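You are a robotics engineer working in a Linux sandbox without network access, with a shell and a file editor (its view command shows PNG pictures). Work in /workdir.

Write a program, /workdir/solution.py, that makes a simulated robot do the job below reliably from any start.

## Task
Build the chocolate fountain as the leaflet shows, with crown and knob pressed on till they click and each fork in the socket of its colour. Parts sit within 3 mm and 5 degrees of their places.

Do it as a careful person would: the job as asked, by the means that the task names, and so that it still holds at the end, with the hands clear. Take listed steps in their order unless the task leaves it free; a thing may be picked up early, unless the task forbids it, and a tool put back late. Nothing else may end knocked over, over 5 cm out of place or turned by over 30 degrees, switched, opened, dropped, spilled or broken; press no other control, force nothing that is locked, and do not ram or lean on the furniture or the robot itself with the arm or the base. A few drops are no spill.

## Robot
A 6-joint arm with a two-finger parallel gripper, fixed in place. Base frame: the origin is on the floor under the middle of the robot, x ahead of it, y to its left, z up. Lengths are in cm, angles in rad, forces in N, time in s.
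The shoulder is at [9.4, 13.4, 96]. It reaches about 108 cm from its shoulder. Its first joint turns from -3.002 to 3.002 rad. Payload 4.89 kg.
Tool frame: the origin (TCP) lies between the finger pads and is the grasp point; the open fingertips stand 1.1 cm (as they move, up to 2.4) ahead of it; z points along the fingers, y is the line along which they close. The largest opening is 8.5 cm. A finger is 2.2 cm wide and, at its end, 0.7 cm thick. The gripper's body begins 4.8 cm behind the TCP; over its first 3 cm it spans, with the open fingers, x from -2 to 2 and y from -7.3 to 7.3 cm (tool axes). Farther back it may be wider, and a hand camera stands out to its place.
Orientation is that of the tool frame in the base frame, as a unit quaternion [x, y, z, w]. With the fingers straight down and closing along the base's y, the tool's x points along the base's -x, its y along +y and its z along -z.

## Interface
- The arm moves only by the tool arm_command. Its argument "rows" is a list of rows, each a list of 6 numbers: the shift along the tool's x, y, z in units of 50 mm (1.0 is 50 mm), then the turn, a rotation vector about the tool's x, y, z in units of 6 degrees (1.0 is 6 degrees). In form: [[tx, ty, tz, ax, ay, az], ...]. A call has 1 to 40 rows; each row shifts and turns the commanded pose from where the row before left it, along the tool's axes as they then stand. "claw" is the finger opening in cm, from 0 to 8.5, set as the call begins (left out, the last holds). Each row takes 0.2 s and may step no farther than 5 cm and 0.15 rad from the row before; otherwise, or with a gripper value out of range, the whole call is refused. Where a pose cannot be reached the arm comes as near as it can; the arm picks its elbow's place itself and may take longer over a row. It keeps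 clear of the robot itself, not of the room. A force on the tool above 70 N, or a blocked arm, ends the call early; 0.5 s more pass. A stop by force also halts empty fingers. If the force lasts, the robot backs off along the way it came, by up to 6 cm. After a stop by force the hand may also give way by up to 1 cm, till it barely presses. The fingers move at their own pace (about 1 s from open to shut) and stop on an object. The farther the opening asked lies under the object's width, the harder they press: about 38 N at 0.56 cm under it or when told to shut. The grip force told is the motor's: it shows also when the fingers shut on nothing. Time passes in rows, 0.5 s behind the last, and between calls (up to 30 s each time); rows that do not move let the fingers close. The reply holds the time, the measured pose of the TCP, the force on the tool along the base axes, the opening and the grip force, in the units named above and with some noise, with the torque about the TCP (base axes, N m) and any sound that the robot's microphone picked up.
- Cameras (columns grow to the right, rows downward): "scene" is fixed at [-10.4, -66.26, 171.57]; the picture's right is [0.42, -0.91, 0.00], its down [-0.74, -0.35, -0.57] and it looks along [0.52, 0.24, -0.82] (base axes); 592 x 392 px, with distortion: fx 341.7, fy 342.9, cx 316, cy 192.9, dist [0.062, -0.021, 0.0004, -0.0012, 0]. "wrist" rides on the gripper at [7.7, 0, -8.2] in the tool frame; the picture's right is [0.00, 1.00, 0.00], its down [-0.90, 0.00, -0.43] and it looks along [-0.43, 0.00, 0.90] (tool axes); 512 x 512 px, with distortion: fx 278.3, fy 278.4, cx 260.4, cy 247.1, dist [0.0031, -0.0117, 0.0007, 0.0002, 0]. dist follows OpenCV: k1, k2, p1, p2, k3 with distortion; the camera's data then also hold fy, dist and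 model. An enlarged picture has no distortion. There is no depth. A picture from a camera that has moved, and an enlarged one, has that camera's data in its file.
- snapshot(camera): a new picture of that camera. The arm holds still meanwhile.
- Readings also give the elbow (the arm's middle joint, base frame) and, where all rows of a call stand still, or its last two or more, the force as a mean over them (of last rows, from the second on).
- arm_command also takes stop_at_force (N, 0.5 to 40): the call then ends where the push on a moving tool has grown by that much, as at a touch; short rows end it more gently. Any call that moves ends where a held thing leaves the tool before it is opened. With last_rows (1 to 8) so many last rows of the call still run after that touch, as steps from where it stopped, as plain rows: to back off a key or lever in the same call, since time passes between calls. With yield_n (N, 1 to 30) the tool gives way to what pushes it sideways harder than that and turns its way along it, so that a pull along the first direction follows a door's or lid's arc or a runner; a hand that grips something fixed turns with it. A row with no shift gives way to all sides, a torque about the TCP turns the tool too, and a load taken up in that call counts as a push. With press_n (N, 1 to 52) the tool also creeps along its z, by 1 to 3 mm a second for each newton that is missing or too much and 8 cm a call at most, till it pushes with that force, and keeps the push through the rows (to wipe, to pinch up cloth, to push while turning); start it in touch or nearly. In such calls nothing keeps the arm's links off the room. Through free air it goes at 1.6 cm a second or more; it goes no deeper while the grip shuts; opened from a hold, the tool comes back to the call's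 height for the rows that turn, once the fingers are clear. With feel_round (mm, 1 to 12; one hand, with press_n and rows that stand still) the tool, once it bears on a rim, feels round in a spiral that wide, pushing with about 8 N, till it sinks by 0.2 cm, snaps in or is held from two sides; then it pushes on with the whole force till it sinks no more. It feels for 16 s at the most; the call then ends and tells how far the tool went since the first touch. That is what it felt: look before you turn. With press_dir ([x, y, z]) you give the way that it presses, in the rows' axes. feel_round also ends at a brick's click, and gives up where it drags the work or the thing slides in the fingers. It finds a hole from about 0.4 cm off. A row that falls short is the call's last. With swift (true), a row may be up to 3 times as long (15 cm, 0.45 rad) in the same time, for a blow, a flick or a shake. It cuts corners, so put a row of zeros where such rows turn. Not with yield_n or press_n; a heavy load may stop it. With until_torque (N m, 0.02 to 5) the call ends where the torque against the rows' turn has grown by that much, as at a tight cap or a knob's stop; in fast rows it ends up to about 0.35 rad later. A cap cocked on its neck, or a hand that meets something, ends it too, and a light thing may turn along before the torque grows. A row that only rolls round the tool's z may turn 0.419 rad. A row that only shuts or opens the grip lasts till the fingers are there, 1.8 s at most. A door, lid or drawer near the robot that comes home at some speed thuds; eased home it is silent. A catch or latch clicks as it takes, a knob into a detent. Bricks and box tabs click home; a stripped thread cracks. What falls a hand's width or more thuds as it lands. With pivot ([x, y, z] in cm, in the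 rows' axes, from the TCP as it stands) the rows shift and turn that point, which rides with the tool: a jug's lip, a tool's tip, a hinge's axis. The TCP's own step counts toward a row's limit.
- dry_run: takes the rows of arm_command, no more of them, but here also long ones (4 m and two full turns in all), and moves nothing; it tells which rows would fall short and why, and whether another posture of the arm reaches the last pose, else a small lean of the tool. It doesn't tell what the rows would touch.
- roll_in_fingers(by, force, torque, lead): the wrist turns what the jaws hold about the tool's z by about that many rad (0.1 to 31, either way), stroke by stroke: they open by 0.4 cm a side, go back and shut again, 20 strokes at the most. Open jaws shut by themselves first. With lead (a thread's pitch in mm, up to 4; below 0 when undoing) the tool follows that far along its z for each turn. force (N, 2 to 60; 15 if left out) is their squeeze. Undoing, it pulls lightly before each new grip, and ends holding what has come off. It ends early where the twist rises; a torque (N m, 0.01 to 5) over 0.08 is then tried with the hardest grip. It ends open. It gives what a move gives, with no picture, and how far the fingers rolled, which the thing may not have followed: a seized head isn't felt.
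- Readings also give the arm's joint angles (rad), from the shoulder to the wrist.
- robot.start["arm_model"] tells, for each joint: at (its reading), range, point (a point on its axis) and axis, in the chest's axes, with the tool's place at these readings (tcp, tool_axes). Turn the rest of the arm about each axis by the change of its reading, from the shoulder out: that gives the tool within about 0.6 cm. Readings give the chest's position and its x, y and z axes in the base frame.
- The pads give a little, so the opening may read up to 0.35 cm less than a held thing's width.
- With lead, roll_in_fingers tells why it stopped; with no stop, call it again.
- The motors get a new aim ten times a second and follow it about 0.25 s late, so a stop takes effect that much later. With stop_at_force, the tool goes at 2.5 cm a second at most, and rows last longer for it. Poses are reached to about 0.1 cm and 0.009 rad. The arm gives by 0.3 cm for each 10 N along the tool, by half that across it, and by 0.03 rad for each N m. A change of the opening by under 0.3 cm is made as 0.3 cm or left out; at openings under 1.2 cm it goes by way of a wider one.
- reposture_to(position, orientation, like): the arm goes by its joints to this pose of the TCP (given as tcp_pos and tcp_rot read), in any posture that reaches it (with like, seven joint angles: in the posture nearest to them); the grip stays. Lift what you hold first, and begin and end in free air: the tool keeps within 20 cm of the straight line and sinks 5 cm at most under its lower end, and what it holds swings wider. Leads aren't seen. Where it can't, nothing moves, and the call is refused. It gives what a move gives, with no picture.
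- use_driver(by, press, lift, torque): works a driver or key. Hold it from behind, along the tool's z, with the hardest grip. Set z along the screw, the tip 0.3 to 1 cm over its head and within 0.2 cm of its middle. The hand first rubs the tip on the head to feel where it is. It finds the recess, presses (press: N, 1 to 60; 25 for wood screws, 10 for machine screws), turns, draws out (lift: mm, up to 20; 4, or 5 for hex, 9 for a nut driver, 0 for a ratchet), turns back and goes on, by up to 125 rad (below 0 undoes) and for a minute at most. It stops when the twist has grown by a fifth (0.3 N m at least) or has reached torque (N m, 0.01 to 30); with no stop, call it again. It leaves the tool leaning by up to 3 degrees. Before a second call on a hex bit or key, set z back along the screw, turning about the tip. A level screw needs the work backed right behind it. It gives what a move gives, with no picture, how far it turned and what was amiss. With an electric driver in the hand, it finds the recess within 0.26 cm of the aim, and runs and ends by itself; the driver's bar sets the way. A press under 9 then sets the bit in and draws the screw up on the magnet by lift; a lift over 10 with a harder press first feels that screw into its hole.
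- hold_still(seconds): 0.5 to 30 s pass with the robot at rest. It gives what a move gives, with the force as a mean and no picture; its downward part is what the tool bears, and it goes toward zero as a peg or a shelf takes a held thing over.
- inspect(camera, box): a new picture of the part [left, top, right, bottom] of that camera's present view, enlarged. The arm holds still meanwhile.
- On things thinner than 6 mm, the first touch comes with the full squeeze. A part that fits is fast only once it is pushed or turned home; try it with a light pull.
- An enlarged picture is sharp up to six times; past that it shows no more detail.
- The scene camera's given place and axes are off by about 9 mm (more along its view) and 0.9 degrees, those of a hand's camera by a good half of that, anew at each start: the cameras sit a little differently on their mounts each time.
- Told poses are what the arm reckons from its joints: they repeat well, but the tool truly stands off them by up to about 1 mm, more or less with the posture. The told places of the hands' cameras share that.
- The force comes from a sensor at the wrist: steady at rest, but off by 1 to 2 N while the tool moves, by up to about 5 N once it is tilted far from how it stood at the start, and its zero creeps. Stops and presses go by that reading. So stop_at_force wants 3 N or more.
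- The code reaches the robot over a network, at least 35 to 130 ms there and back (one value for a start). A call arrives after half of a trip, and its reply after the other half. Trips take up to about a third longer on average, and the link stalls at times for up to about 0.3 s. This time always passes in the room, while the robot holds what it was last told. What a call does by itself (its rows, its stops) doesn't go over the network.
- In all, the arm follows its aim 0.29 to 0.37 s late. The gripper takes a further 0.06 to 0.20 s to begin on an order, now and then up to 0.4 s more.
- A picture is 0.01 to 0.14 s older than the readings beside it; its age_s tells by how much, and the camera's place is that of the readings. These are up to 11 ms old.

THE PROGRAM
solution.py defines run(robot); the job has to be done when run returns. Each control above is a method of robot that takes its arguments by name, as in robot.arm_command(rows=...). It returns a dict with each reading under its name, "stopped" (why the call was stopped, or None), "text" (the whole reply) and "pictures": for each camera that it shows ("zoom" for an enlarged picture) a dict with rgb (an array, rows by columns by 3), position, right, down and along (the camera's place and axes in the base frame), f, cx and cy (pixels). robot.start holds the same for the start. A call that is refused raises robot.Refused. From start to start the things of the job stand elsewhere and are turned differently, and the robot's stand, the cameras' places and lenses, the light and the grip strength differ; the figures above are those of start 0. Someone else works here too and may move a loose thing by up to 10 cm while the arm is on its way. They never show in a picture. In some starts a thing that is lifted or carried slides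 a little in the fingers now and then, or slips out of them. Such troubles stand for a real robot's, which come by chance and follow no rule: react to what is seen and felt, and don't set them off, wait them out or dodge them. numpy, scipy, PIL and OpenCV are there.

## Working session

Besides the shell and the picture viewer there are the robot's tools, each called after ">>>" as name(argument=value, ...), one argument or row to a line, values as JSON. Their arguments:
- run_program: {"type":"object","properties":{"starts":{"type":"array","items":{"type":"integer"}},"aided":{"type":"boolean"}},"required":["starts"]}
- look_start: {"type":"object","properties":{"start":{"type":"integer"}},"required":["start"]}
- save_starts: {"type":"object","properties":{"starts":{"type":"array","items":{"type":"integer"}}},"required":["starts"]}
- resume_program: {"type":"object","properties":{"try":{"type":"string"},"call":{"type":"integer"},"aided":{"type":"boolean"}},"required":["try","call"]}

Start 0 reads:
t: 0.0
tcp_pos: [55.24, 1.43, 106.89]
tcp_rot: [0.0, 1.0, 0.0, 0.0]
wrist_force: [0.0, 0.0, 0.0]
moment: [0.0, 0.0, 0.0]
width: 8.51
finger_force: 0.0
joint angles: [-0.246, -0.026, 0.0, 1.785, 1.761, 1.571, -0.246]
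elbow: [5.11, 0.88, 138.48]
chest position: [-0.0, 0.0, 96.0]
chest axes: [[1.0, 0.0, 0.0], [0.0, 1.0, 0.0], [0.0, 0.0, 1.0]]
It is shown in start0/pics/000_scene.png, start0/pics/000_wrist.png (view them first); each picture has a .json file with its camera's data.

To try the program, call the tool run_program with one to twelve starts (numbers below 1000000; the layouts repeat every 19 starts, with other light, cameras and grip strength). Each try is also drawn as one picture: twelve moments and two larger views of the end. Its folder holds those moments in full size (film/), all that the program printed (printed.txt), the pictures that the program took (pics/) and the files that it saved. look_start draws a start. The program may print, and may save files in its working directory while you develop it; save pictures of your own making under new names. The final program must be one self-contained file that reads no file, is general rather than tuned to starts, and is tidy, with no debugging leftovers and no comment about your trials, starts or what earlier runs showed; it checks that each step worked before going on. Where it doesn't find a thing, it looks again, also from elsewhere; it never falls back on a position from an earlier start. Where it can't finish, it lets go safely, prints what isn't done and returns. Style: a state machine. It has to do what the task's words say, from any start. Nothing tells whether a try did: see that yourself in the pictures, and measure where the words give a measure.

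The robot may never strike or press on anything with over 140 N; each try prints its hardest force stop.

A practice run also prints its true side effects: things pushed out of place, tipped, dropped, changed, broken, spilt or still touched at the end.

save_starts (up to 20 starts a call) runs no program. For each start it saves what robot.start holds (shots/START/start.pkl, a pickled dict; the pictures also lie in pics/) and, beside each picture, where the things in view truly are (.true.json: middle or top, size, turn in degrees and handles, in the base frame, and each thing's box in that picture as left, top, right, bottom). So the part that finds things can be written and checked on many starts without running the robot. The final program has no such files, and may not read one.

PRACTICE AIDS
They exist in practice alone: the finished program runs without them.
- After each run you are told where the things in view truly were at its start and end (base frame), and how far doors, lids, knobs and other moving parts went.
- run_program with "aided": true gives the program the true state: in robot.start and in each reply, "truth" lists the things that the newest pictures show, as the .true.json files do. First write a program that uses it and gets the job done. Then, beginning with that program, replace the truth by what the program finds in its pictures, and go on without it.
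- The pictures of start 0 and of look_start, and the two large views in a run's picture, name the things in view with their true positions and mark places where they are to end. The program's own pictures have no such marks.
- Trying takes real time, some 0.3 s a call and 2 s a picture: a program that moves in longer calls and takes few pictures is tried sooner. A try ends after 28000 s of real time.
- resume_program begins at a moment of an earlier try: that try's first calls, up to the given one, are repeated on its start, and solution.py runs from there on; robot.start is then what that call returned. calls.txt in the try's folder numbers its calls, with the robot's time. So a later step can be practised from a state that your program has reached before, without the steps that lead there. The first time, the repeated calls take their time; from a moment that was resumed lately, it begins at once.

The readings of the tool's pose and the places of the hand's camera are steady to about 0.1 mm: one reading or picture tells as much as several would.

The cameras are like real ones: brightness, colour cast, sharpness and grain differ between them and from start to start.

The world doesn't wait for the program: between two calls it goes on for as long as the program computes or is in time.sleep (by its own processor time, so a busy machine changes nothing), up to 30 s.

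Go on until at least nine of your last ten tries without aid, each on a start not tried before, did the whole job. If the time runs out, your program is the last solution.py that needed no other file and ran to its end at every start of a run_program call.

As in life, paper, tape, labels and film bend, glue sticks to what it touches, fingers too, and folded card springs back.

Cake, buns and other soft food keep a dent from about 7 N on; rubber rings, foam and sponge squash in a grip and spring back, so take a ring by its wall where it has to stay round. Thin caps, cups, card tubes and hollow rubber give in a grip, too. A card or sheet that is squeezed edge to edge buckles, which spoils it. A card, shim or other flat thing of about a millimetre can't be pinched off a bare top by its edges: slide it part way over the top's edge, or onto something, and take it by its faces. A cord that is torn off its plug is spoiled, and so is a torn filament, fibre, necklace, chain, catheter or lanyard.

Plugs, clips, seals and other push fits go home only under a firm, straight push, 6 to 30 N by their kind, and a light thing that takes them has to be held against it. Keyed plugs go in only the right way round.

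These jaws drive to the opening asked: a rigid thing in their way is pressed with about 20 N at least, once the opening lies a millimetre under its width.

```bash
cd /workdir; ls -laR . | head -50; cat start0/pics/*.json
```

```text
.:
total 16
drwxr-xr-x  4 agent agent 4096 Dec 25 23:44 .
drwxr-xr-x 22 root  root  4096 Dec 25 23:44 ..
drwxr-xr-x  2 agent agent 4096 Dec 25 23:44 pics
drwxr-xr-x  3 agent agent 4096 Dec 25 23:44 start0

./pics:
total 8
drwxr-xr-x 2 agent agent 4096 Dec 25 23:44 .
drwxr-xr-x 4 agent agent 4096 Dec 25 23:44 ..

./start0:
total 12
drwxr-xr-x 3 agent agent 4096 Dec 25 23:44 .
drwxr-xr-x 4 agent agent 4096 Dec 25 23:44 ..
drwxr-xr-x 2 agent agent 4096 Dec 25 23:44 pics

./start0/pics:
total 712
drwxr-xr-x 2 agent agent   4096 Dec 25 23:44 .
drwxr-xr-x 3 agent agent   4096 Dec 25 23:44 ..
-rw-r--r-- 1 agent agent    272 Jan  1  1970 000_scene.json
-rw-r--r-- 1 agent agent 386808 Jan  1  1970 000_scene.png
-rw-r--r-- 1 agent agent    271 Jan  1  1970 000_wrist.json
-rw-r--r-- 1 agent agent 322623 Jan  1  1970 000_wrist.png
{"position": [-10.4, -66.26, 171.57], "right": [0.4244, -0.9055, 0.0], "down": [-0.7419, -0.3478, -0.5732], "along": [0.519, 0.2433, -0.8194], "f": 341.7, "cx": 316.0, "cy": 192.9, "fy": 342.9, "dist": [0.062, -0.021, 0.0004, -0.0012, 0], "model": "radial", "age_s": 0.07}{"position": [47.41, 1.55, 114.95], "right": [-0.0007, 1.0, -0.0015], "down": [0.9029, 0.0013, 0.4299], "along": [0.4299, -0.001, -0.9029], "f": 278.3, "cx": 260.4, "cy": 247.1, "fy": 278.4, "dist": [0.0031, -0.0117, 0.0007, 0.0002, 0], "model": "radial", "age_s": 0.014}
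```

View /workdir/start0/pics/000_scene.png

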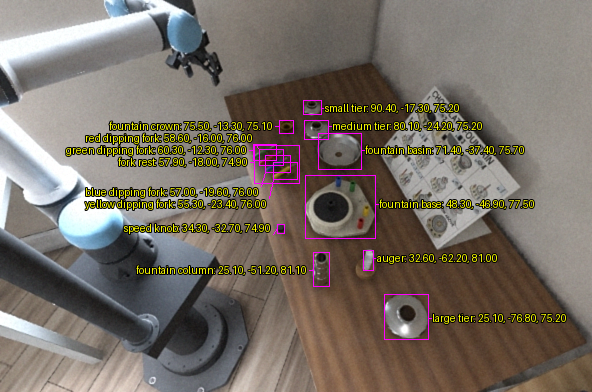

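View /workdir/start0/pics/000_wrist.png

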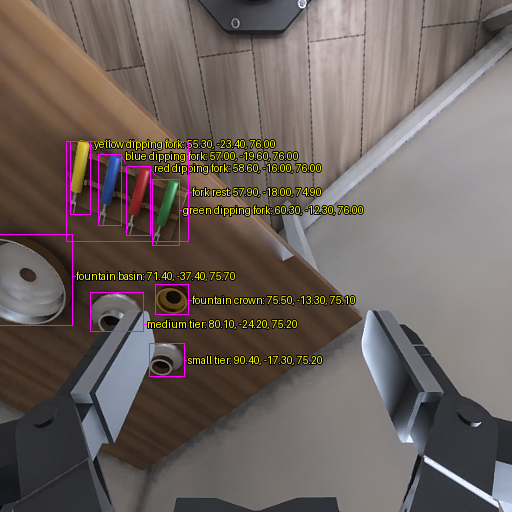

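>>> save_starts(
  starts=[0,1,2,3,4,5,6,7,8,9,10,11,12,13,14,15,16,17,18],
)

```text
shots/0: start.pkl, pics/000_scene.true.json, pics/000_wrist.true.json
shots/1: start.pkl, pics/000_scene.true.json, pics/000_wrist.true.json
shots/2: start.pkl, pics/000_scene.true.json, pics/000_wrist.true.json
shots/3: start.pkl, pics/000_scene.true.json, pics/000_wrist.true.json
shots/4: start.pkl, pics/000_scene.true.json, pics/000_wrist.true.json
shots/5: start.pkl, pics/000_scene.true.json, pics/000_wrist.true.json
shots/6: start.pkl, pics/000_scene.true.json, pics/000_wrist.true.json
shots/7: start.pkl, pics/000_scene.true.json, pics/000_wrist.true.json
shots/8: start.pkl, pics/000_scene.true.json, pics/000_wrist.true.json
shots/9: start.pkl, pics/000_scene.true.json, pics/000_wrist.true.json
shots/10: start.pkl, pics/000_scene.true.json, pics/000_wrist.true.json
shots/11: start.pkl, pics/000_scene.true.json, pics/000_wrist.true.json
shots/12: start.pkl, pics/000_scene.true.json, pics/000_wrist.true.json
shots/13: start.pkl, pics/000_scene.true.json, pics/000_wrist.true.json
shots/14: start.pkl, pics/000_scene.true.json, pics/000_wrist.true.json
shots/15: start.pkl, pics/000_scene.true.json, pics/000_wrist.true.json
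shots/16: start.pkl, pics/000_scene.true.json, pics/000_wrist.true.json
shots/17: start.pkl, pics/000_scene.true.json, pics/000_wrist.true.json
shots/18: start.pkl, pics/000_scene.true.json, pics/000_wrist.true.json
```

>>> look_start(
  start=1,
)

```text
t: 0.0
tcp_pos: [64.33, -3.07, 101.29]
tcp_rot: [-0.001, 1.0, -0.001, 0.0]
wrist_force: [0.0, 0.0, 0.0]
moment: [0.0, 0.0, 0.0]
width: 8.53
finger_force: 0.0
joint angles: [-0.284, 0.225, 0.0, 1.655, 1.881, 1.573, -0.286]
elbow: [15.3, -2.01, 137.38]
chest position: [0.01, -0.0, 96.0]
chest axes: [[1.0, 0.0, 0.0], [0.0, 1.0, 0.0], [0.0, 0.0, 1.0]]
pictures: runs/002_start1/pics/000_scene.png, runs/002_start1/pics/000_wrist.png
```

```bash
cd /workdir; cat shots/0/pics/000_scene.true.json; echo; cat shots/0/pics/000_wrist.true.json; echo; ls shots/0 shots/0/pics; python3 -c "
import pickle
d=pickle.load(open('shots/0/start.pkl','rb'))
for k,v in d.items():
    if k=='pictures':
        for c,p in v.items(): print(c,{a:(b if a!='rgb' else b.shape) for a,b in p.items()})
    else: print(k,v)
"; nproc; free -g; python3 -V; pip list 2>/dev/null
```

```text
{"time_s": 0.0, "things": [{"name": "fountain base", "centre": [48.3, -46.9, 77.5], "size": [22.0, 20.6, 7.0], "yaw": 46.0, "tilt": 0, "foot_top_z": [74.0, 81.0], "box": [305, 175, 375, 238]}, {"name": "fountain basin", "centre": [71.4, -37.4, 75.7], "size": [15.8, 15.8, 3.4], "yaw": -136.0, "tilt": 0, "foot_top_z": [74.0, 77.4], "box": [318, 133, 361, 169]}, {"name": "auger", "centre": [32.6, -62.2, 81.0], "size": [2.2, 2.2, 12.8], "yaw": -110.0, "tilt": 0, "foot_top_z": [74.6, 87.4], "box": [363, 250, 373, 270]}, {"name": "fountain column", "centre": [25.1, -51.2, 81.1], "size": [4.6, 4.6, 14.2], "yaw": -26.0, "tilt": 0, "foot_top_z": [74.0, 88.2], "box": [313, 252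, 329, 286]}, {"name": "large tier", "centre": [25.1, -76.8, 75.2], "size": [11.6, 11.6, 2.5], "yaw": 97.0, "tilt": 0, "foot_top_z": [74.0, 76.5], "box": [384, 294, 428, 339]}, {"name": "medium tier", "centre": [80.1, -24.2, 75.2], "size": [9.5, 9.5, 2.5], "yaw": 143.0, "tilt": 0, "foot_top_z": [74.0, 76.5], "box": [304, 120, 328, 139]}, {"name": "small tier", "centre": [90.4, -17.3, 75.2], "size": [7.3, 7.3, 2.5], "yaw": -31.0, "tilt": 0, "foot_top_z": [74.0, 76.5], "box": [303, 100, 321, 114]}, {"name": "green dipping fork", "centre": [60.3, -12.3, 76.0], "size": [1.3, 1.3, 10.6], "yaw": -114.0, "tilt": 90, "foot_top_z": [75.3, 76.8], "box": [253, 144, 276, 160]}, {"name": "red dipping fork", "centre": [58.6, -16.0, 76.0], "size": [1.3, 1.3, 10.6], "yaw": -114.0, "tilt": 90, "foot_top_z": [75.3, 76.8], "box": [259, 149, 283, 165]}, {"name": "blue dipping fork", "centre": [57.0, -19.6, 76.0], "size": [1.3, 1.3, 10.6], "yaw": -114.0, "tilt": 90, "foot_top_z": [75.3, 76.8], "box": [265, 155, 290, 172]}, {"name": "yellow dipping fork", "centre": [55.3, -23.4, 76.0], "size": [1.3, 1.3, 10.6], "yaw": -114.0, "tilt": 90, "foot_top_z": [75.3, 76.8], "box": [273, 162, 297, 179]}, {"name": "fountain crown", "centre": [75.5, -13.3, 75.1], "size": [5.0, 5.0, 2.2], "yaw": -142.0, "tilt": 0, "foot_top_z": [74.0, 76.2], "box": [279, 120, 293, 133]}, {"name": "speed knob", "centre": [34.3, -32.7, 74.9], "size": [2.4, 2.4, 1.8], "yaw": -149.0, "tilt": 0, "foot_top_z": [74.0, 75.8], "box": [277, 224, 284, 233]}, {"name": "fork rest", "centre": [57.9, -18.0, 74.9], "size": [16.0, 9.0, 1.9], "yaw": -114.0, "tilt": 0, "foot_top_z": [74.0, 75.9], "box": [254, 145, 299, 183]}]}
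{"time_s": 0.0, "things": [{"name": "fountain base", "centre": [48.3, -46.9, 77.5], "size": [22.0, 20.6, 7.0], "yaw": 46.0, "tilt": 0, "foot_top_z": [74.0, 81.0]}, {"name": "fountain basin", "centre": [71.4, -37.4, 75.7], "size": [15.8, 15.8, 3.4], "yaw": -136.0, "tilt": 0, "foot_top_z": [74.0, 77.4], "box": [-15, 234, 72, 325]}, {"name": "auger", "centre": [32.6, -62.2, 81.0], "size": [2.2, 2.2, 12.8], "yaw": -110.0, "tilt": 0, "foot_top_z": [74.6, 87.4]}, {"name": "fountain column", "centre": [25.1, -51.2, 81.1], "size": [4.6, 4.6, 14.2], "yaw": -26.0, "tilt": 0, "foot_top_z": [74.0, 88.2]}, {"name": "large tier", "centre": [25.1, -76.8, 75.2], "size": [11.6, 11.6, 2.5], "yaw": 97.0, "tilt": 0, "foot_top_z": [74.0, 76.5]}, {"name": "medium tier", "centre": [80.1, -24.2, 75.2], "size": [9.5, 9.5, 2.5], "yaw": 143.0, "tilt": 0, "foot_top_z": [74.0, 76.5], "box": [90, 292, 143, 331]}, {"name": "small tier", "centre": [90.4, -17.3, 75.2], "size": [7.3, 7.3, 2.5], "yaw": -31.0, "tilt": 0, "foot_top_z": [74.0, 76.5], "box": [149, 343, 184, 376]}, {"name": "green dipping fork", "centre": [60.3, -12.3, 76.0], "size": [1.3, 1.3, 10.6], "yaw": -114.0, "tilt": 90, "foot_top_z": [75.3, 76.8], "box": [152, 179, 179, 245]}, {"name": "red dipping fork", "centre": [58.6, -16.0, 76.0], "size": [1.3, 1.3, 10.6], "yaw": -114.0, "tilt": 90, "foot_top_z": [75.3, 76.8], "box": [126, 166, 150, 235]}, {"name": "blue dipping fork", "centre": [57.0, -19.6, 76.0], "size": [1.3, 1.3, 10.6], "yaw": -114.0, "tilt": 90, "foot_top_z": [75.3, 76.8], "box": [98, 154, 121, 225]}, {"name": "yellow dipping fork", "centre": [55.3, -23.4, 76.0], "size": [1.3, 1.3, 10.6], "yaw": -114.0, "tilt": 90, "foot_top_z": [75.3, 76.8], "box": [70, 141, 90, 214]}, {"name": "fountain crown", "centre": [75.5, -13.3, 75.1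], "size": [5.0, 5.0, 2.2], "yaw": -142.0, "tilt": 0, "foot_top_z": [74.0, 76.2], "box": [155, 284, 188, 314]}, {"name": "speed knob", "centre": [34.3, -32.7, 74.9], "size": [2.4, 2.4, 1.8], "yaw": -149.0, "tilt": 0, "foot_top_z": [74.0, 75.8]}, {"name": "fork rest", "centre": [57.9, -18.0, 74.9], "size": [16.0, 9.0, 1.9], "yaw": -114.0, "tilt": 0, "foot_top_z": [74.0, 75.9], "box": [66, 141, 188, 241]}]}
shots/0:
pics
start.pkl

shots/0/pics:
000_scene.json
000_scene.png
000_scene.true.json
000_wrist.json
000_wrist.png
000_wrist.true.json
stopped None
text t: 0.0
tcp_pos: [55.24, 1.43, 106.89]
tcp_rot: [0.0, 1.0, 0.0, 0.0]
wrist_force: [0.0, 0.0, 0.0]
moment: [0.0, 0.0, 0.0]
width: 8.51
finger_force: 0.0
joint angles: [-0.246, -0.026, 0.0, 1.785, 1.761, 1.571, -0.246]
elbow: [5.11, 0.88, 138.48]
chest position: [-0.0, 0.0, 96.0]
chest axes: [[1.0, 0.0, 0.0], [0.0, 1.0, 0.0], [0.0, 0.0, 1.0]]
t 0.0
tcp_pos [55.24, 1.43, 106.89]
tcp_rot [0.0, 1.0, 0.0, 0.0]
wrist_force [0.0, 0.0, 0.0]
moment [0.0, 0.0, 0.0]
width 8.51
finger_force 0.0
joint angles [-0.246, -0.026, 0.0, 1.785, 1.761, 1.571, -0.246]
elbow [5.11, 0.88, 138.48]
chest position [-0.0, 0.0, 96.0]
chest axes [[1.0, 0.0, 0.0], [0.0, 1.0, 0.0], [0.0, 0.0, 1.0]]
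scene {'position': array([-10.4 , -66.26, 171.57]), 'right': array([ 0.4244, -0.9055,  0.    ]), 'down': array([-0.7419, -0.3478, -0.5732]), 'along': array([ 0.519 ,  0.2433, -0.8194]), 'f': 341.7, 'cx': 316.0, 'cy': 192.9, 'fy': 342.9, 'dist': array([ 0.062 , -0.021 ,  0.0004, -0.0012,  0.    ]), 'model': 'radial', 'age_s': 0.07, 'rgb': (392, 592, 3)}
wrist {'position': array([ 47.41,   1.55, 114.95]), 'right': array([-7.0e-04,  1.0e+00, -1.5e-03]), 'down': array([0.9029, 0.0013, 0.4299]), 'along': array([ 0.4299, -0.001 , -0.9029]), 'f': 278.3, 'cx': 260.4, 'cy': 247.1, 'fy': 278.4, 'dist': array([ 0.0031, -0.0117,  0.0007,  0.0002,  0.    ]), 'model': 'radial', 'age_s': 0.014, 'rgb': (512, 512, 3)}
arm_model {'at': [-0.24609, -0.02583, 0.0, 1.78617, 1.76069, 1.57097, -0.24627], 'range': [[-2.96706, 2.96706], [-1.65806, 1.95477], [0.0, 0.0], [0.03491, 2.86234], [-1.15192, 4.76475], [-2.96706, 2.96706], [-3.05433, 3.05433]], 'point': [[6.0, 0.0, 0.0], [9.36, 13.38, 0.0], [9.36, 13.38, 0.0], [5.11, 0.95, 42.49], [42.44, -8.43, 35.1], [45.54, 3.88, 35.1], [55.24, 1.44, 25.1]], 'axis': [[0.0, 0.0, 1.0], [0.2437, 0.9699, 0.0], [0.0, 0.0, 0.0], [0.2437, 0.9699, 0.0], [-0.2437, -0.9699, 0.0], [-0.9699, 0.2437, -0.0003], [0.0002, -0.0003, -1.0]], 'slides': [False, False, False, False, False, False, False], 'tcp': [55.24, 1.44, 10.9], 'tool_axes': [[-1.0, -0.0001, -0.0002], [-0.0001, 1.0, -0.0003], [0.0002, -0.0003, -1.0]]}
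2
               total        used        free      shared  buff/cache   available
Mem:               3           0           3           0           0           3
Swap:              0           0           0
Python 3.13.15
```

View /workdir/runs/002_start1/pics/000_scene.png

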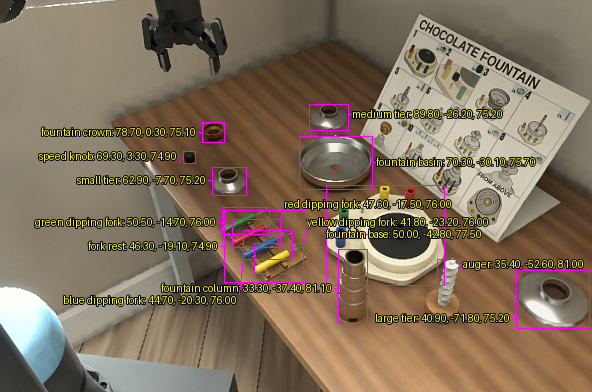

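```bash
cd /workdir; mkdir -p work; cat > work/mont.py <<'E'
import pickle, numpy as np, cv2, json
ims=[]
for s in range(19):
    d=pickle.load(open(f'shots/{s}/start.pkl','rb'))
    p=d['pictures']['scene']
    im=p['rgb'][:,:,::-1].copy()
    print(s,im.shape,p['position'],round(p['f']),d['tcp_pos'],d['pictures']['wrist']['rgb'].shape,d['pictures']['wrist']['f'],d['pictures']['wrist']['position']-np.array(d['tcp_pos']),d['chest position'],d['arm_model']['point'][1])
    im=cv2.resize(im,(592,392))
    cv2.putText(im,str(s),(5,25),0,0.8,(0,0,255),2)
    ims.append(im)
ims.append(ims[0]*0)
for k in range(0,20,9):
    sub=ims[k:k+9]
    while len(sub)<9: sub.append(ims[0]*0)
    cv2.imwrite(f'work/mont{k}.png',np.vstack([np.hstack(sub[i:i+3]) for i in range(0,9,3)]))
E
python3 work/mont.py; python3 - <<'E'
import json
for s in range(19):
    t=json.load(open(f'/workdir/shots/{s}/pics/000_scene.true.json'))['things']
    print(s,' | '.join(f"{x['name'].replace('fountain ','').replace(' dipping fork','')} {x['centre'][0]:.0f},{x['centre'][1]:.0f},{x['foot_top_z'][0]:.0f} y{x['yaw']:.0f}" for x in t if 'dipping' not in x['name']))
E
python3 -c "import numpy,scipy,cv2,PIL;print(numpy.__version__,scipy.__version__,cv2.__version__,PIL.__version__)"; python3 -c "import torch" ; python3 -c "import sklearn"; python3 -c "import matplotlib"; which gcc g++ cc
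```

```text
0 (392, 592, 3) [-10.4  -66.26 171.57] 342 [55.24, 1.43, 106.89] (512, 512, 3) 278.3 [-7.83  0.12  8.06] [-0.0, 0.0, 96.0] [9.36, 13.38, 0.0]
1 (392, 592, 3) [-23.01 -39.49 153.84] 546 [64.33, -3.07, 101.29] (512, 512, 3) 278.3 [-7.81  0.04  8.1 ] [0.01, -0.0, 96.0] [9.86, 13.25, 0.0]
2 (392, 592, 3) [ 48.02  -0.34 187.09] 430 [25.43, -44.91, 103.46] (512, 512, 3) 278.3 [-7.72  0.11  8.08] [-0.01, -0.01, 95.99] [19.68, 1.8, 0.0]
3 (392, 592, 3) [-51.93 -48.85 178.  ] 546 [58.09, -4.61, 107.64] (512, 512, 3) 278.3 [-7.76 -0.14  8.05] [-0.0, 0.02, 96.0] [10.7, 12.97, 0.0]
4 (392, 592, 3) [-60.11 -85.23 169.12] 546 [12.52, -54.43, 108.83] (512, 512, 3) 278.3 [-7.66 -0.17  8.04] [-0.0, 0.01, 96.0] [19.69, -1.76, 0.0]
5 (392, 592, 3) [-21.57 -53.33 159.19] 473 [53.13, 17.87, 99.6] (512, 512, 3) 278.3 [-7.8   0.1   8.08] [0.01, 0.0, 96.0] [4.71, 13.74, 0.0]
6 (392, 592, 3) [-27.93 -79.08 130.49] 458 [35.55, -50.91, 103.39] (512, 512, 3) 278.3 [-7.58 -0.06  8.09] [0.0, -0.0, 96.0] [19.2, 4.03, 0.0]
7 (392, 592, 3) [-56.66 -40.41 122.04] 546 [14.7, -51.12, 106.06] (512, 512, 3) 278.3 [-7.78 -0.07  8.09] [-0.01, 0.01, 96.01] [19.74, -1.27, 0.0]
8 (392, 592, 3) [-18.23 -75.07 147.22] 396 [18.31, -44.2, 108.42] (512, 512, 3) 278.3 [-7.69  0.18  8.07] [0.01, 0.01, 96.0] [19.8, -0.34, 0.0]
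9 (392, 592, 3) [-49.48 -36.31 185.94] 546 [52.75, -30.99, 107.86] (512, 512, 3) 278.3 [-7.78 -0.14  8.07] [-0.0, 0.0, 96.01] [16.15, 9.35, 0.0]
10 (392, 592, 3) [-12.48 -59.29 155.78] 422 [29.95, -31.75, 108.57] (512, 512, 3) 278.3 [-7.78  0.07  8.08] [-0.0, -0.0, 96.01] [19.17, 4.11, 0.0]
11 (392, 592, 3) [-22.36 -91.09 149.17] 429 [7.51, -58.73, 108.66] (512, 512, 3) 278.3 [-7.7   0.14  8.06] [0.01, 0.0, 96.02] [19.51, -2.8, 0.0]
12 (392, 592, 3) [ -6.79 -67.86 157.79] 375 [56.09, -21.7, 107.31] (512, 512, 3) 278.3 [-7.56 -0.08  8.06] [-0.01, 0.01, 96.0] [14.42, 10.93, 0.0]
13 (392, 592, 3) [-30.58 -53.31 152.13] 546 [35.77, -51.28, 106.62] (512, 512, 3) 278.3 [-7.68  0.1   8.09] [0.01, 0.0, 96.0] [19.19, 4.05, 0.0]
14 (392, 592, 3) [-14.51 -56.93 162.45] 437 [37.27, -24.59, 102.8] (512, 512, 3) 278.3 [-7.59  0.1   8.11] [0.01, 0.01, 96.01] [17.68, 7.35, 0.0]
15 (392, 592, 3) [-27.1  -69.22 139.78] 456 [56.38, 12.25, 108.21] (512, 512, 3) 278.3 [-7.75  0.13  8.06] [0.01, -0.01, 96.0] [6.31, 13.8, 0.0]
16 (392, 592, 3) [ -6.01 -74.3  164.69] 408 [10.97, -54.17, 100.13] (512, 512, 3) 278.3 [-7.75  0.12  8.07] [0.0, -0.01, 96.01] [19.63, -2.16, 0.0]
17 (392, 592, 3) [ 64.66  22.16 171.19] 382 [21.18, -55.71, 101.3] (512, 512, 3) 278.3 [-7.58  0.07  8.07] [-0.0, 0.0, 96.0] [19.79, 0.44, 0.0]
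18 (392, 592, 3) [-31.18 -87.36 143.89] 432 [8.48, -43.23, 100.54] (512, 512, 3) 278.3 [-7.61 -0.09  8.05] [0.0, 0.01, 95.99] [19.34, -3.52, 0.0]
0 base 48,-47,74 y46 | basin 71,-37,74 y-136 | auger 33,-62,75 y-110 | column 25,-51,74 y-26 | large tier 25,-77,74 y97 | medium tier 80,-24,74 y143 | small tier 90,-17,74 y-31 | crown 76,-13,74 y-142 | speed knob 34,-33,74 y-149 | fork rest 58,-18,74 y-114
1 base 50,-43,74 y135 | basin 70,-30,74 y-146 | auger 35,-53,75 y-118 | column 33,-37,74 y40 | large tier 41,-72,74 y33 | medium tier 90,-26,74 y46 | small tier 63,-8,74 y-120 | crown 79,0,74 y-165 | speed knob 69,3,74 y-68 | fork rest 46,-19,74 y-136
2 base 54,-42,74 y-30 | basin 72,-28,74 y-133 | auger 33,-46,75 y-114 | column 24,-57,74 y165 | large tier 43,-62,74 y-139 | medium tier 88,-20,74 y-155 | small tier 97,-3,74 y112 | crown 93,8,74 y50 | speed knob 46,-22,74 y70 | auger stand 33,-46,74 y-114
3 base 41,-56,74 y-135 | basin 69,-46,74 y-113 | auger 28,-66,75 y-99 | column 23,-76,74 y-39 | large tier 50,-84,74 y167 | medium tier 83,-34,74 y-90 | small tier 98,-24,74 y2 | crown 68,-10,74 y4 | speed knob 80,-8,74 y146 | fork rest 53,-29,74 y-156
4 base 36,-59,74 y138 | basin 67,-46,74 y-133 | auger 25,-71,75 y-108 | column 13,-88,74 y10 | large tier 34,-87,74 y76 | medium tier 85,-17,74 y4 | small tier 60,-21,74 y-81 | crown 79,-39,74 y50 | auger stand 25,-71,74 y-108
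5 base 47,-39,74 y122 | basin 71,-30,74 y42 | auger 29,-54,75 y-154 | column 19,-45,74 y77 | large tier 37,-67,74 y5 | medium tier 93,-19,74 y-35 | small tier 68,-0,74 y-38 | crown 80,-7,74 y-180 | speed knob 102,-12,74 y-155 | fork rest 59,-15,74 y-135
6 base 29,-53,74 y-48 | basin 58,-43,74 y-132 | auger 13,-63,75 y-151 | column 45,-63,74 y140 | large tier 36,-79,74 y-29 | medium tier 64,-15,74 y57 | small tier 80,-6,74 y9 | crown 66,-28,74 y54 | speed knob 51,-18,74 y71 | fork rest 45,-33,74 y-135 | auger stand 13,-63,74 y-151 | leaflet 70,-61,74 y-134
7 base 39,-40,74 y-164 | basin 74,-24,74 y138 | auger 17,-58,75 y-138 | column 11,-68,74 y24 | large tier 29,-68,74 y115 | medium tier 90,-15,74 y159 | small tier 62,1,74 y44 | crown 76,5,74 y-35 | speed knob 94,-3,74 y-173 | auger stand 17,-58,74 y-138
8 base 39,-48,74 y-135 | basin 62,-41,74 y44 | auger 21,-54,75 y-154 | column 49,-59,74 y128 | large tier 31,-71,74 y-61 | medium tier 81,-30,74 y153 | small tier 80,-12,74 y153 | crown 65,0,74 y41 | speed knob 30,-32,74 y37 | auger stand 21,-54,74 y-154
9 base 43,-51,74 y-138 | basin 70,-36,74 y-140 | auger 26,-65,75 y-133 | column 17,-76,74 y-134 | large tier 38,-75,74 y-138 | medium tier 92,-30,74 y-56 | small tier 84,-19,74 y15 | crown 76,-4,74 y-179 | speed knob 73,-13,74 y-168 | fork rest 56,-24,74 y-108
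10 base 56,-48,74 y-129 | basin 80,-35,74 y-137 | auger 30,-48,75 y-138 | column 45,-31,74 y13 | large tier 46,-69,74 y145 | medium tier 91,-20,74 y-59 | small tier 108,-16,74 y64 | speed knob 80,-14,74 y40 | auger stand 30,-48,74 y-138
11 base 47,-65,74 y-23 | basin 66,-49,74 y-131 | auger 22,-59,75 y-121 | column 31,-53,74 y-144 | large tier 34,-86,74 y135 | medium tier 80,-41,74 y-131 | small tier 94,-39,74 y-64 | crown 87,-26,74 y143 | speed knob 73,-17,74 y103 | auger stand 22,-59,74 y-121
12 base 48,-44,74 y134 | basin 70,-55,74 y-127 | auger 55,-60,75 y-126 | column 29,-67,74 y-39 | large tier 37,-76,74 y59 | medium tier 90,-39,74 y94 | small tier 92,-17,74 y-146 | crown 101,-9,74 y67 | speed knob 78,-31,74 y153 | fork rest 72,-23,74 y-144
13 base 36,-52,74 y53 | basin 62,-45,74 y-54 | auger 17,-58,75 y-113 | column 21,-74,74 y85 | large tier 40,-81,74 y-40 | medium tier 83,-31,74 y-19 | small tier 90,-18,74 y-27 | crown 75,-12,74 y-143 | speed knob 72,-17,74 y55 | auger stand 17,-58,74 y-113
14 base 41,-39,74 y-127 | basin 69,-32,74 y-146 | auger 18,-44,75 y-167 | column 14,-56,74 y73 | large tier 34,-65,74 y60 | medium tier 78,-16,74 y47 | crown 68,-7,74 y-128 | speed knob 92,-19,74 y-76 | fork rest 56,-20,74 y-156 | auger stand 18,-44,74 y-167
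15 base 48,-45,74 y-2 | basin 73,-32,74 y-134 | auger 29,-63,75 y-136 | column 18,-58,74 y127 | large tier 37,-75,74 y147 | medium tier 89,-24,74 y146 | small tier 99,-32,74 y21 | crown 72,-11,74 y-148 | speed knob 92,-13,74 y86
16 base 55,-59,74 y34 | basin 74,-39,74 y-136 | auger 34,-52,75 y-97 | column 19,-65,74 y80 | large tier 48,-84,74 y-22 | medium tier 101,-40,74 y169 | small tier 73,-13,74 y151 | crown 89,-14,74 y-43 | speed knob 42,-35,74 y-173 | auger stand 34,-52,74 y-97
17 base 55,-51,74 y11 | basin 80,-34,74 y-134 | auger 30,-62,75 y-146 | column 24,-68,74 y-105 | large tier 41,-77,74 y106 | medium tier 94,-15,74 y-37 | small tier 79,-8,74 y114 | crown 103,-35,74 y172 | speed knob 84,-1,74 y-127 | auger stand 30,-62,74 y-146
18 base 48,-48,74 y-140 | basin 69,-36,74 y-125 | auger 22,-44,75 y-131 | column 11,-73,74 y71 | large tier 36,-67,74 y-110 | medium tier 75,-9,74 y-115 | small tier 92,-17,74 y-70 | crown 65,-4,74 y-112 | speed knob 46,-27,74 y-166 | auger stand 22,-44,74 y-131
2.3.5 1.16.1 4.12.0 12.3.0Traceback (most recent call last):
  File "<string>", line 1, in <module>
    import torch
ModuleNotFoundError: No module named 'torch'
Traceback (most recent call last):
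  File "<string>", line 1, in <module>
    import sklearn
ModuleNotFoundError: No module named 'sklearn'
Traceback (most recent call last):
  File "<string>", line 1, in <module>
    import matplotlib
ModuleNotFoundError: No module named 'matplotlib'
which: no gcc in (/usr/local/sbin:/usr/local/bin:/usr/sbin:/usr/bin:/sbin:/bin)
which: no g++ in (/usr/local/sbin:/usr/local/bin:/usr/sbin:/usr/bin:/sbin:/bin)
which: no cc in (/usr/local/sbin:/usr/local/bin:/usr/sbin:/usr/bin:/sbin:/bin)
```

View /workdir/work/mont0.png

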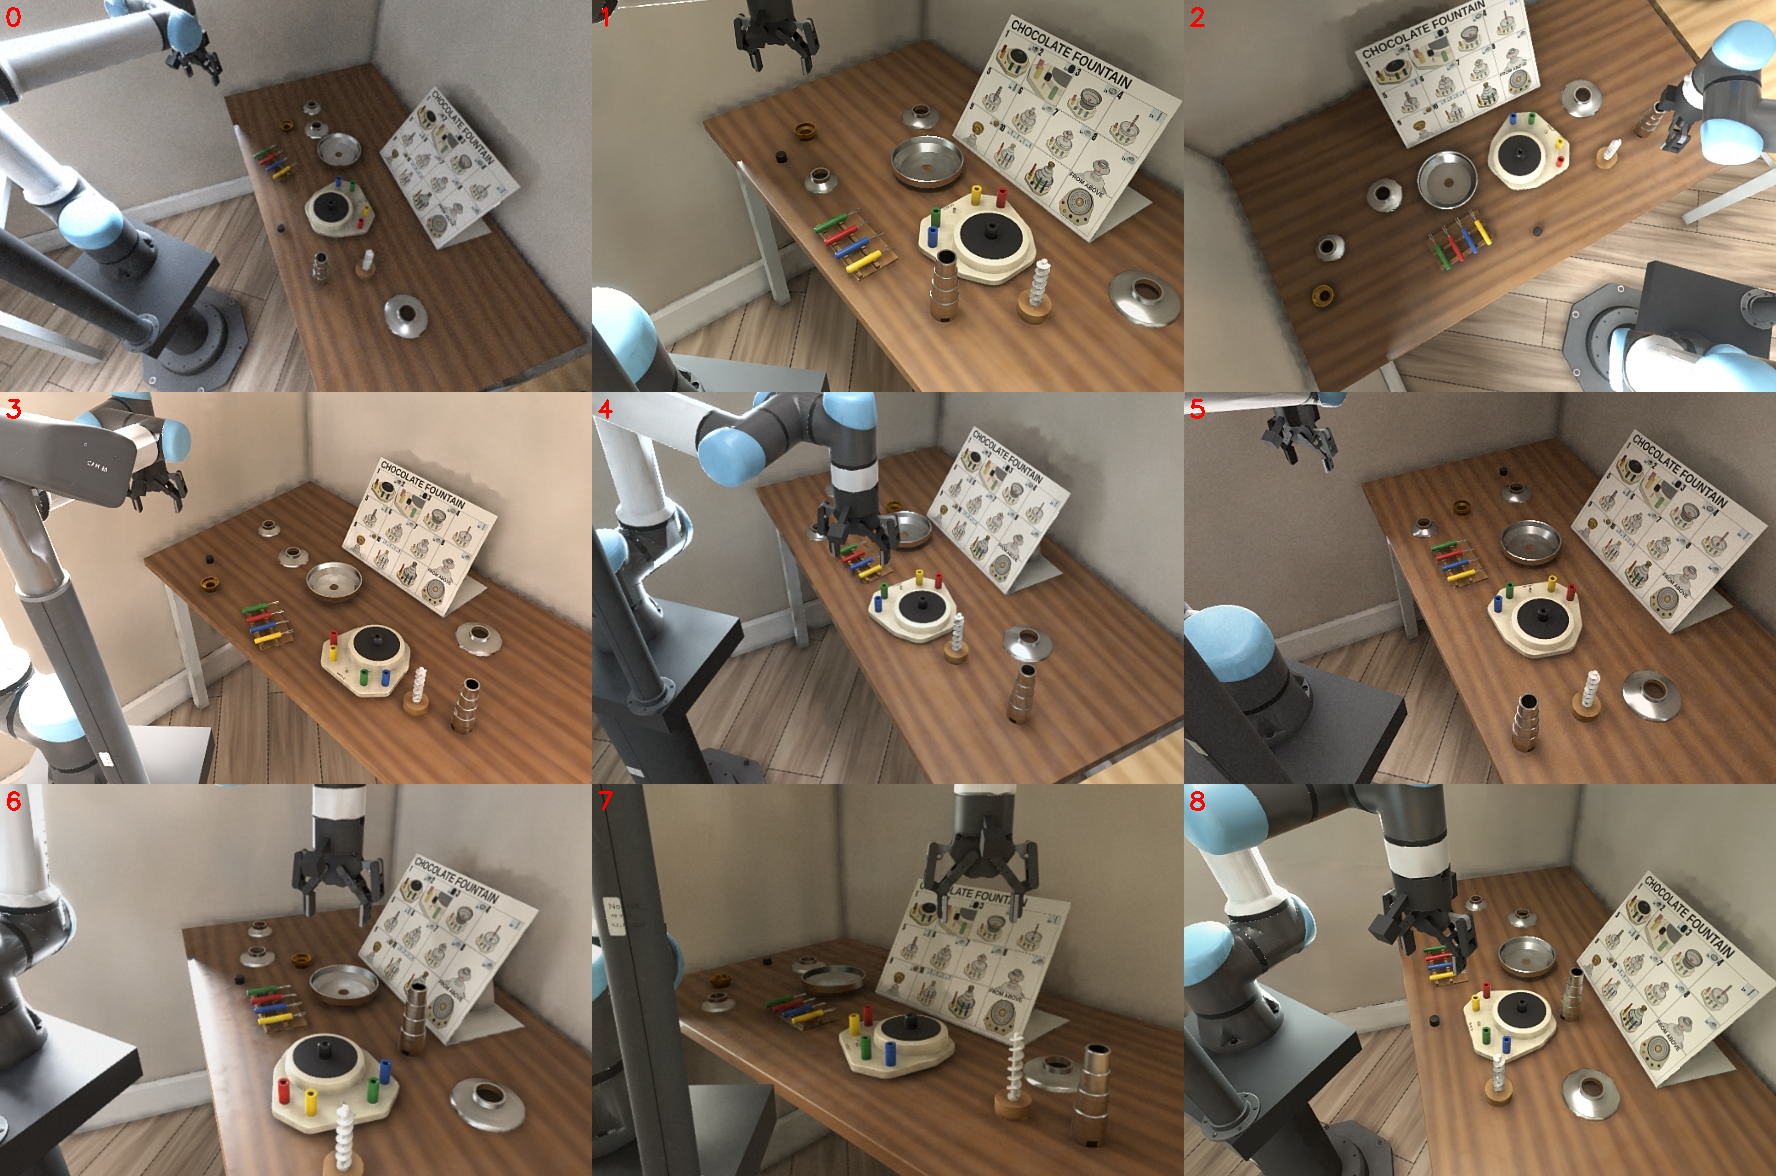

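View /workdir/work/mont9.png

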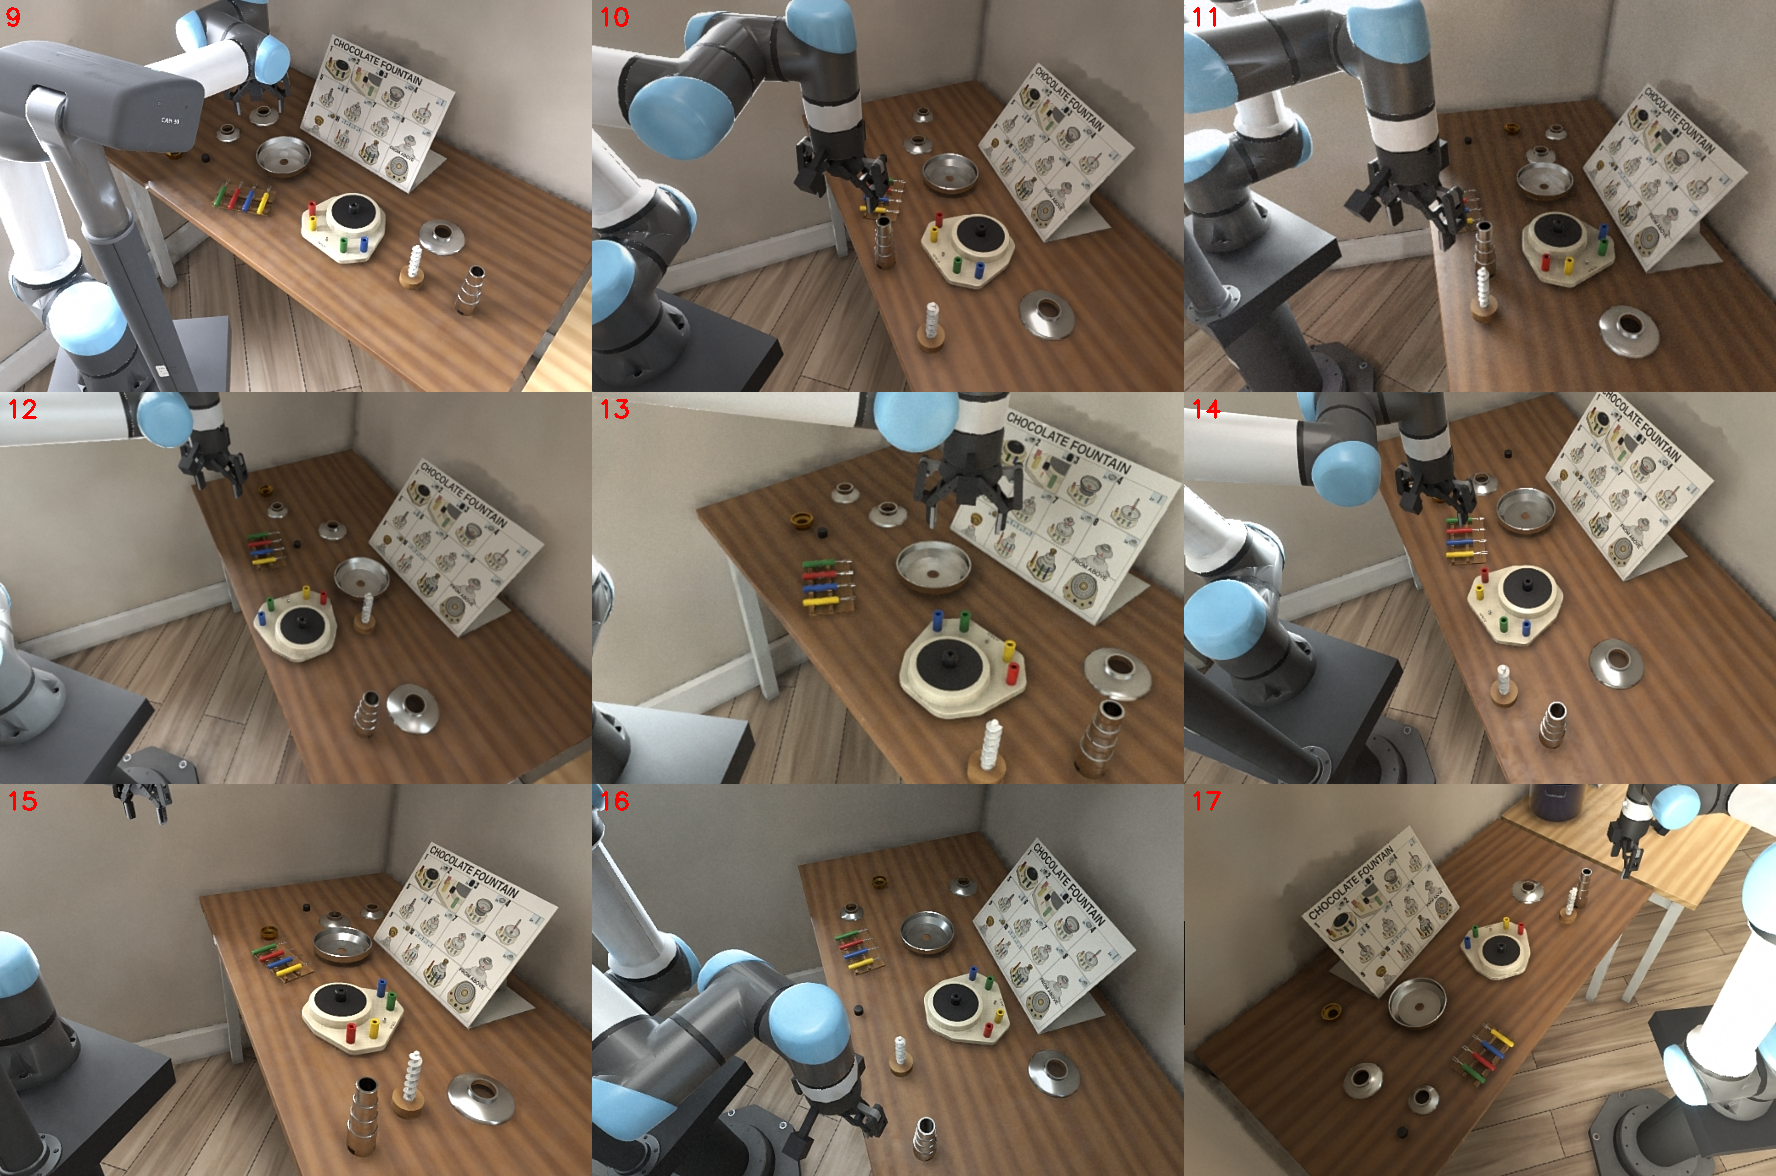

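```bash
cd /workdir; cat > work/lib0.py <<'E'
import numpy as np, cv2, pickle, math
from scipy.spatial.transform import Rotation as Rot
def unit(v):
    v=np.asarray(v,float); return v/np.linalg.norm(v)
def frame(z,x):
    z=unit(z); x=np.asarray(x,float); x=unit(x-z*(x@z)); return np.column_stack([x,np.cross(z,x),z])
def down(a,tilt=0):
    "a: heading of the way the camera looks (-x tool)"
    h=np.array([math.cos(a),math.sin(a),0])
    z=np.array([0,0,-1.])*math.cos(tilt)+h*math.sin(tilt)
    return frame(z,-h*math.cos(tilt)+np.array([0,0,-1.])*math.sin(tilt))
class Arm:
    def __init__(s,robot):
        s.r=robot; s.take(robot.start); s.log=[]
    def take(s,rep):
        s.last=rep; s.p=np.array(rep['tcp_pos']); s.R=Rot.from_quat(rep['tcp_rot']).as_matrix(); return rep
    def rows(s,p,R,step=4.5,astep=0.14,p0=None,R0=None):
        p0=s.p if p0 is None else p0; R0=s.R if R0 is None else R0
        rv=Rot.from_matrix(R0.T@R).as_rotvec(); d=np.asarray(p)-p0
        n=max(1,int(math.ceil(max(np.linalg.norm(d)/step,np.linalg.norm(rv)/astep))))
        out=[];Rc=R0
        for i in range(n):
            out.append([float(v) for v in list(Rc.T@d/n/5)+list(rv/n/math.radians(6))]); Rc=Rc@Rot.from_rotvec(rv/n).as_matrix()
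        return out
    def move(s,p,R=None,step=4.5,**k):
        R=s.R if R is None else R
        rows=s.rows(p,R,step)
        while rows:
            rep=s.take(s.r.arm_command(rows=rows[:40],**k)); rows=rows[40:]
        print('move',np.round(p,2),'->',s.p,'rot err',round(Rot.from_matrix(s.R.T@R).magnitude(),4),rep['stopped'],rep['wrist_force'],rep['joint angles'],list(rep.get('pictures',{})))
        return rep
    def snap(s,name,cam='wrist',box=None):
        rep=s.r.snapshot(camera=cam) if box is None else s.r.inspect(camera=cam,box=box)
        pic=rep['pictures'][cam if box is None else 'zoom']
        cv2.imwrite(name+'.png',pic['rgb'][:,:,::-1])
        pickle.dump({k:v for k,v in rep.items()},open(name+'.pkl','wb'))
        return rep
E
cat work/lib0.py > solution.py; cat >> solution.py <<'E'
def run(robot):
    A=Arm(robot)
    T={t['name']:t for t in robot.start['truth']}
    print(robot.start['truth'])
    A.move([50,-25,112],down(-0.8))
    print(A.last['text'])
    A.snap('a')
    A.move([62,-38,112],down(-0.8,0.5))
    r=A.snap('leaf'); print(r['text'],r.keys())
    for i,b in enumerate([[60,60,260,260],[250,60,450,260],[60,230,260,430],[250,230,450,430]]):
        r=A.snap(f'leaf{i}',box=b)
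    print(r['text'],{k:v for k,v in r['pictures']['zoom'].items() if k!='rgb'},r['pictures']['zoom']['rgb'].shape)
    A.snap('sc',cam='scene',box=[360,10,592,250])
E
```

```text
(no output)
```

>>> run_program(
  starts=[1],
  aided=true,
)

```text
start 1: the program ran to its end; ended at 5 s after 9 calls; force stops 0; side effects: none; picture: runs/003_start1/film.png
truly, at the start (base frame, cm): fountain base middle [50.0, -42.8, 77.5], turned 135.0 degrees; fountain basin middle [70.3, -30.1, 75.7], turned -146.0 degrees; auger middle [35.4, -52.6, 81.0], turned -118.0 degrees; fountain column middle [33.3, -37.4, 81.1], turned 40.0 degrees; large tier middle [40.9, -71.8, 75.2], turned 33.0 degrees; medium tier middle [89.8, -26.2, 75.2], turned 46.0 degrees; small tier middle [62.9, -7.7, 75.2], turned -120.0 degrees; green dipping fork middle [50.5, -14.7, 76.0], turned -136.0 degrees; red dipping fork middle [47.6, -17.5, 76.0], turned -136.0 degrees; blue dipping fork middle [44.7, -20.3, 76.0], turned -136.0 degrees; yellow dipping fork middle [41.8, -23.2, 76.0], turned -136.0 degrees; fountain crown middle [78.7, 0.3, 75.1], turned -165.0 degrees; speed knob middle [69.3, 3.3, 74.9], turned -68.0 degrees; fork rest middle [46.3, -19.1, 74.9], turned -136.0 degrees
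truly, at the end (base frame, cm): fountain base middle [50.0, -42.8, 77.5], turned 135.0 degrees; fountain basin middle [70.3, -30.1, 75.7], turned -146.0 degrees; auger middle [35.4, -52.6, 81.0], turned -118.0 degrees; fountain column middle [33.3, -37.4, 81.1], turned 40.0 degrees; large tier middle [40.9, -71.8, 75.2], turned 33.0 degrees; medium tier middle [89.8, -26.2, 75.2], turned 46.0 degrees; small tier middle [62.9, -7.7, 75.2], turned -120.0 degrees; green dipping fork middle [50.5, -14.7, 76.0], turned -136.0 degrees; red dipping fork middle [47.6, -17.5, 76.0], turned -136.0 degrees; blue dipping fork middle [44.7, -20.3, 76.0], turned -136.0 degrees; yellow dipping fork middle [41.8, -23.2, 76.0], turned -136.0 degrees; fountain crown middle [78.7, 0.3, 75.1], turned -165.0 degrees; speed knob middle [69.3, 3.3, 74.9], turned -68.0 degrees; leaflet middle [74.3, -56.1, 87.3], turned -136.0 degrees
size': [4.6, 4.6, 14.2], 'yaw': 40.0, 'tilt': 0, 'foot_top_z': [74.0, 88.2]}, {'name': 'large tier', 'centre': [40.9, -71.8, 75.2], 'size': [11.6, 11.6, 2.5], 'yaw': 33.0, 'tilt': 0, 'foot_top_z': [74.0, 76.5]}, {'name': 'medium tier', 'centre': [89.8, -26.2, 75.2], 'size': [9.5, 9.5, 2.5], 'yaw': 46.0, 'tilt': 0, 'foot_top_z': [74.0, 76.5]}, {'name': 'small tier', 'centre': [62.9, -7.7, 75.2], 'size': [7.3, 7.3, 2.5], 'yaw': -120.0, 'tilt': 0, 'foot_top_z': [74.0, 76.5]}, {'name': 'green dipping fork', 'centre': [50.5, -14.7, 76.0], 'size': [1.3, 1.3, 10.6], 'yaw': -136.0, 'tilt': 90, 'foot_top_z': [75.3, 76.8]}, {'name': 'red dipping fork', 'centre': [47.6, -17.5, 76.0], 'size': [1.3, 1.3, 10.6], 'yaw': -136.0, 'tilt': 90, 'foot_top_z': [75.3, 76.8]}, {'name': 'blue dipping fork', 'centre': [44.7, -20.3, 76.0], 'size': [1.3, 1.3, 10.6], 'yaw': -136.0, 'tilt':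 90, 'foot_top_z': [75.3, 76.8]}, {'name': 'yellow dipping fork', 'centre': [41.8, -23.2, 76.0], 'size': [1.3, 1.3, 10.6], 'yaw': -136.0, 'tilt': 90, 'foot_top_z': [75.3, 76.8]}, {'name': 'fountain crown', 'centre': [78.7, 0.3, 75.1], 'size': [5.0, 5.0, 2.2], 'yaw': -165.0, 'tilt': 0, 'foot_top_z': [74.0, 76.2]}, {'name': 'speed knob', 'centre': [69.3, 3.3, 74.9], 'size': [2.4, 2.4, 1.8], 'yaw': -68.0, 'tilt': 0, 'foot_top_z': [74.0, 75.8]}, {'name': 'fork rest', 'centre': [46.3, -19.1, 74.9], 'size': [16.0, 9.0, 1.9], 'yaw': -136.0, 'tilt': 0, 'foot_top_z': [74.0, 75.9]}]
move [ 50 -25 112] -> [ 50.   -25.06 112.03] rot err 0.0056 None [0.4, -0.3, 0.0] [-0.787, -0.007, 0.0, 1.634, 1.625, 1.567, 0.01] []
t: 2.1
tcp_pos: [50.0, -25.06, 112.03]
tcp_rot: [0.388, 0.922, 0.002, -0.001]
wrist_force: [0.4, -0.3, 0.0]
moment: [0.03, 0.09, 0.0]
width: 8.53
finger_force: 0.0
joint angles: [-0.787, -0.007, 0.0, 1.634, 1.625, 1.567, 0.01]
elbow: [6.31, 0.68, 138.49]
joints allow a turn about the tool's z of: [2.967, -2.967]
chest position: [0.01, -0.0, 96.0]
chest axes: [[1.0, -0.0001, 0.0], [0.0001, 1.0, 0.0], [0.0, 0.0, 1.0]]
move [ 62 -38 112] -> [ 61.93 -38.01 112.05] rot err 0.0075 None [0.6, -0.8, -1.0] [-0.792, 0.187, 0.0, 1.62, 2.302, 1.581, 0.009] []
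taken dict_keys(['stopped', 'text', 'taken', 'truth', 'pictures'])
2.55 times; it has an f, cx and cy of its own {'position': array([ 54.42, -30.25, 115.46]), 'right': array([ 0.7205,  0.6935, -0.003 ]), 'down': array([ 0.4073, -0.4196,  0.8112]), 'along': array([ 0.5613, -0.5857, -0.5848]), 'f': 709.0, 'cx': 26.4, 'cy': 43.9, 'age_s': 0.097} (512, 512, 3)
```

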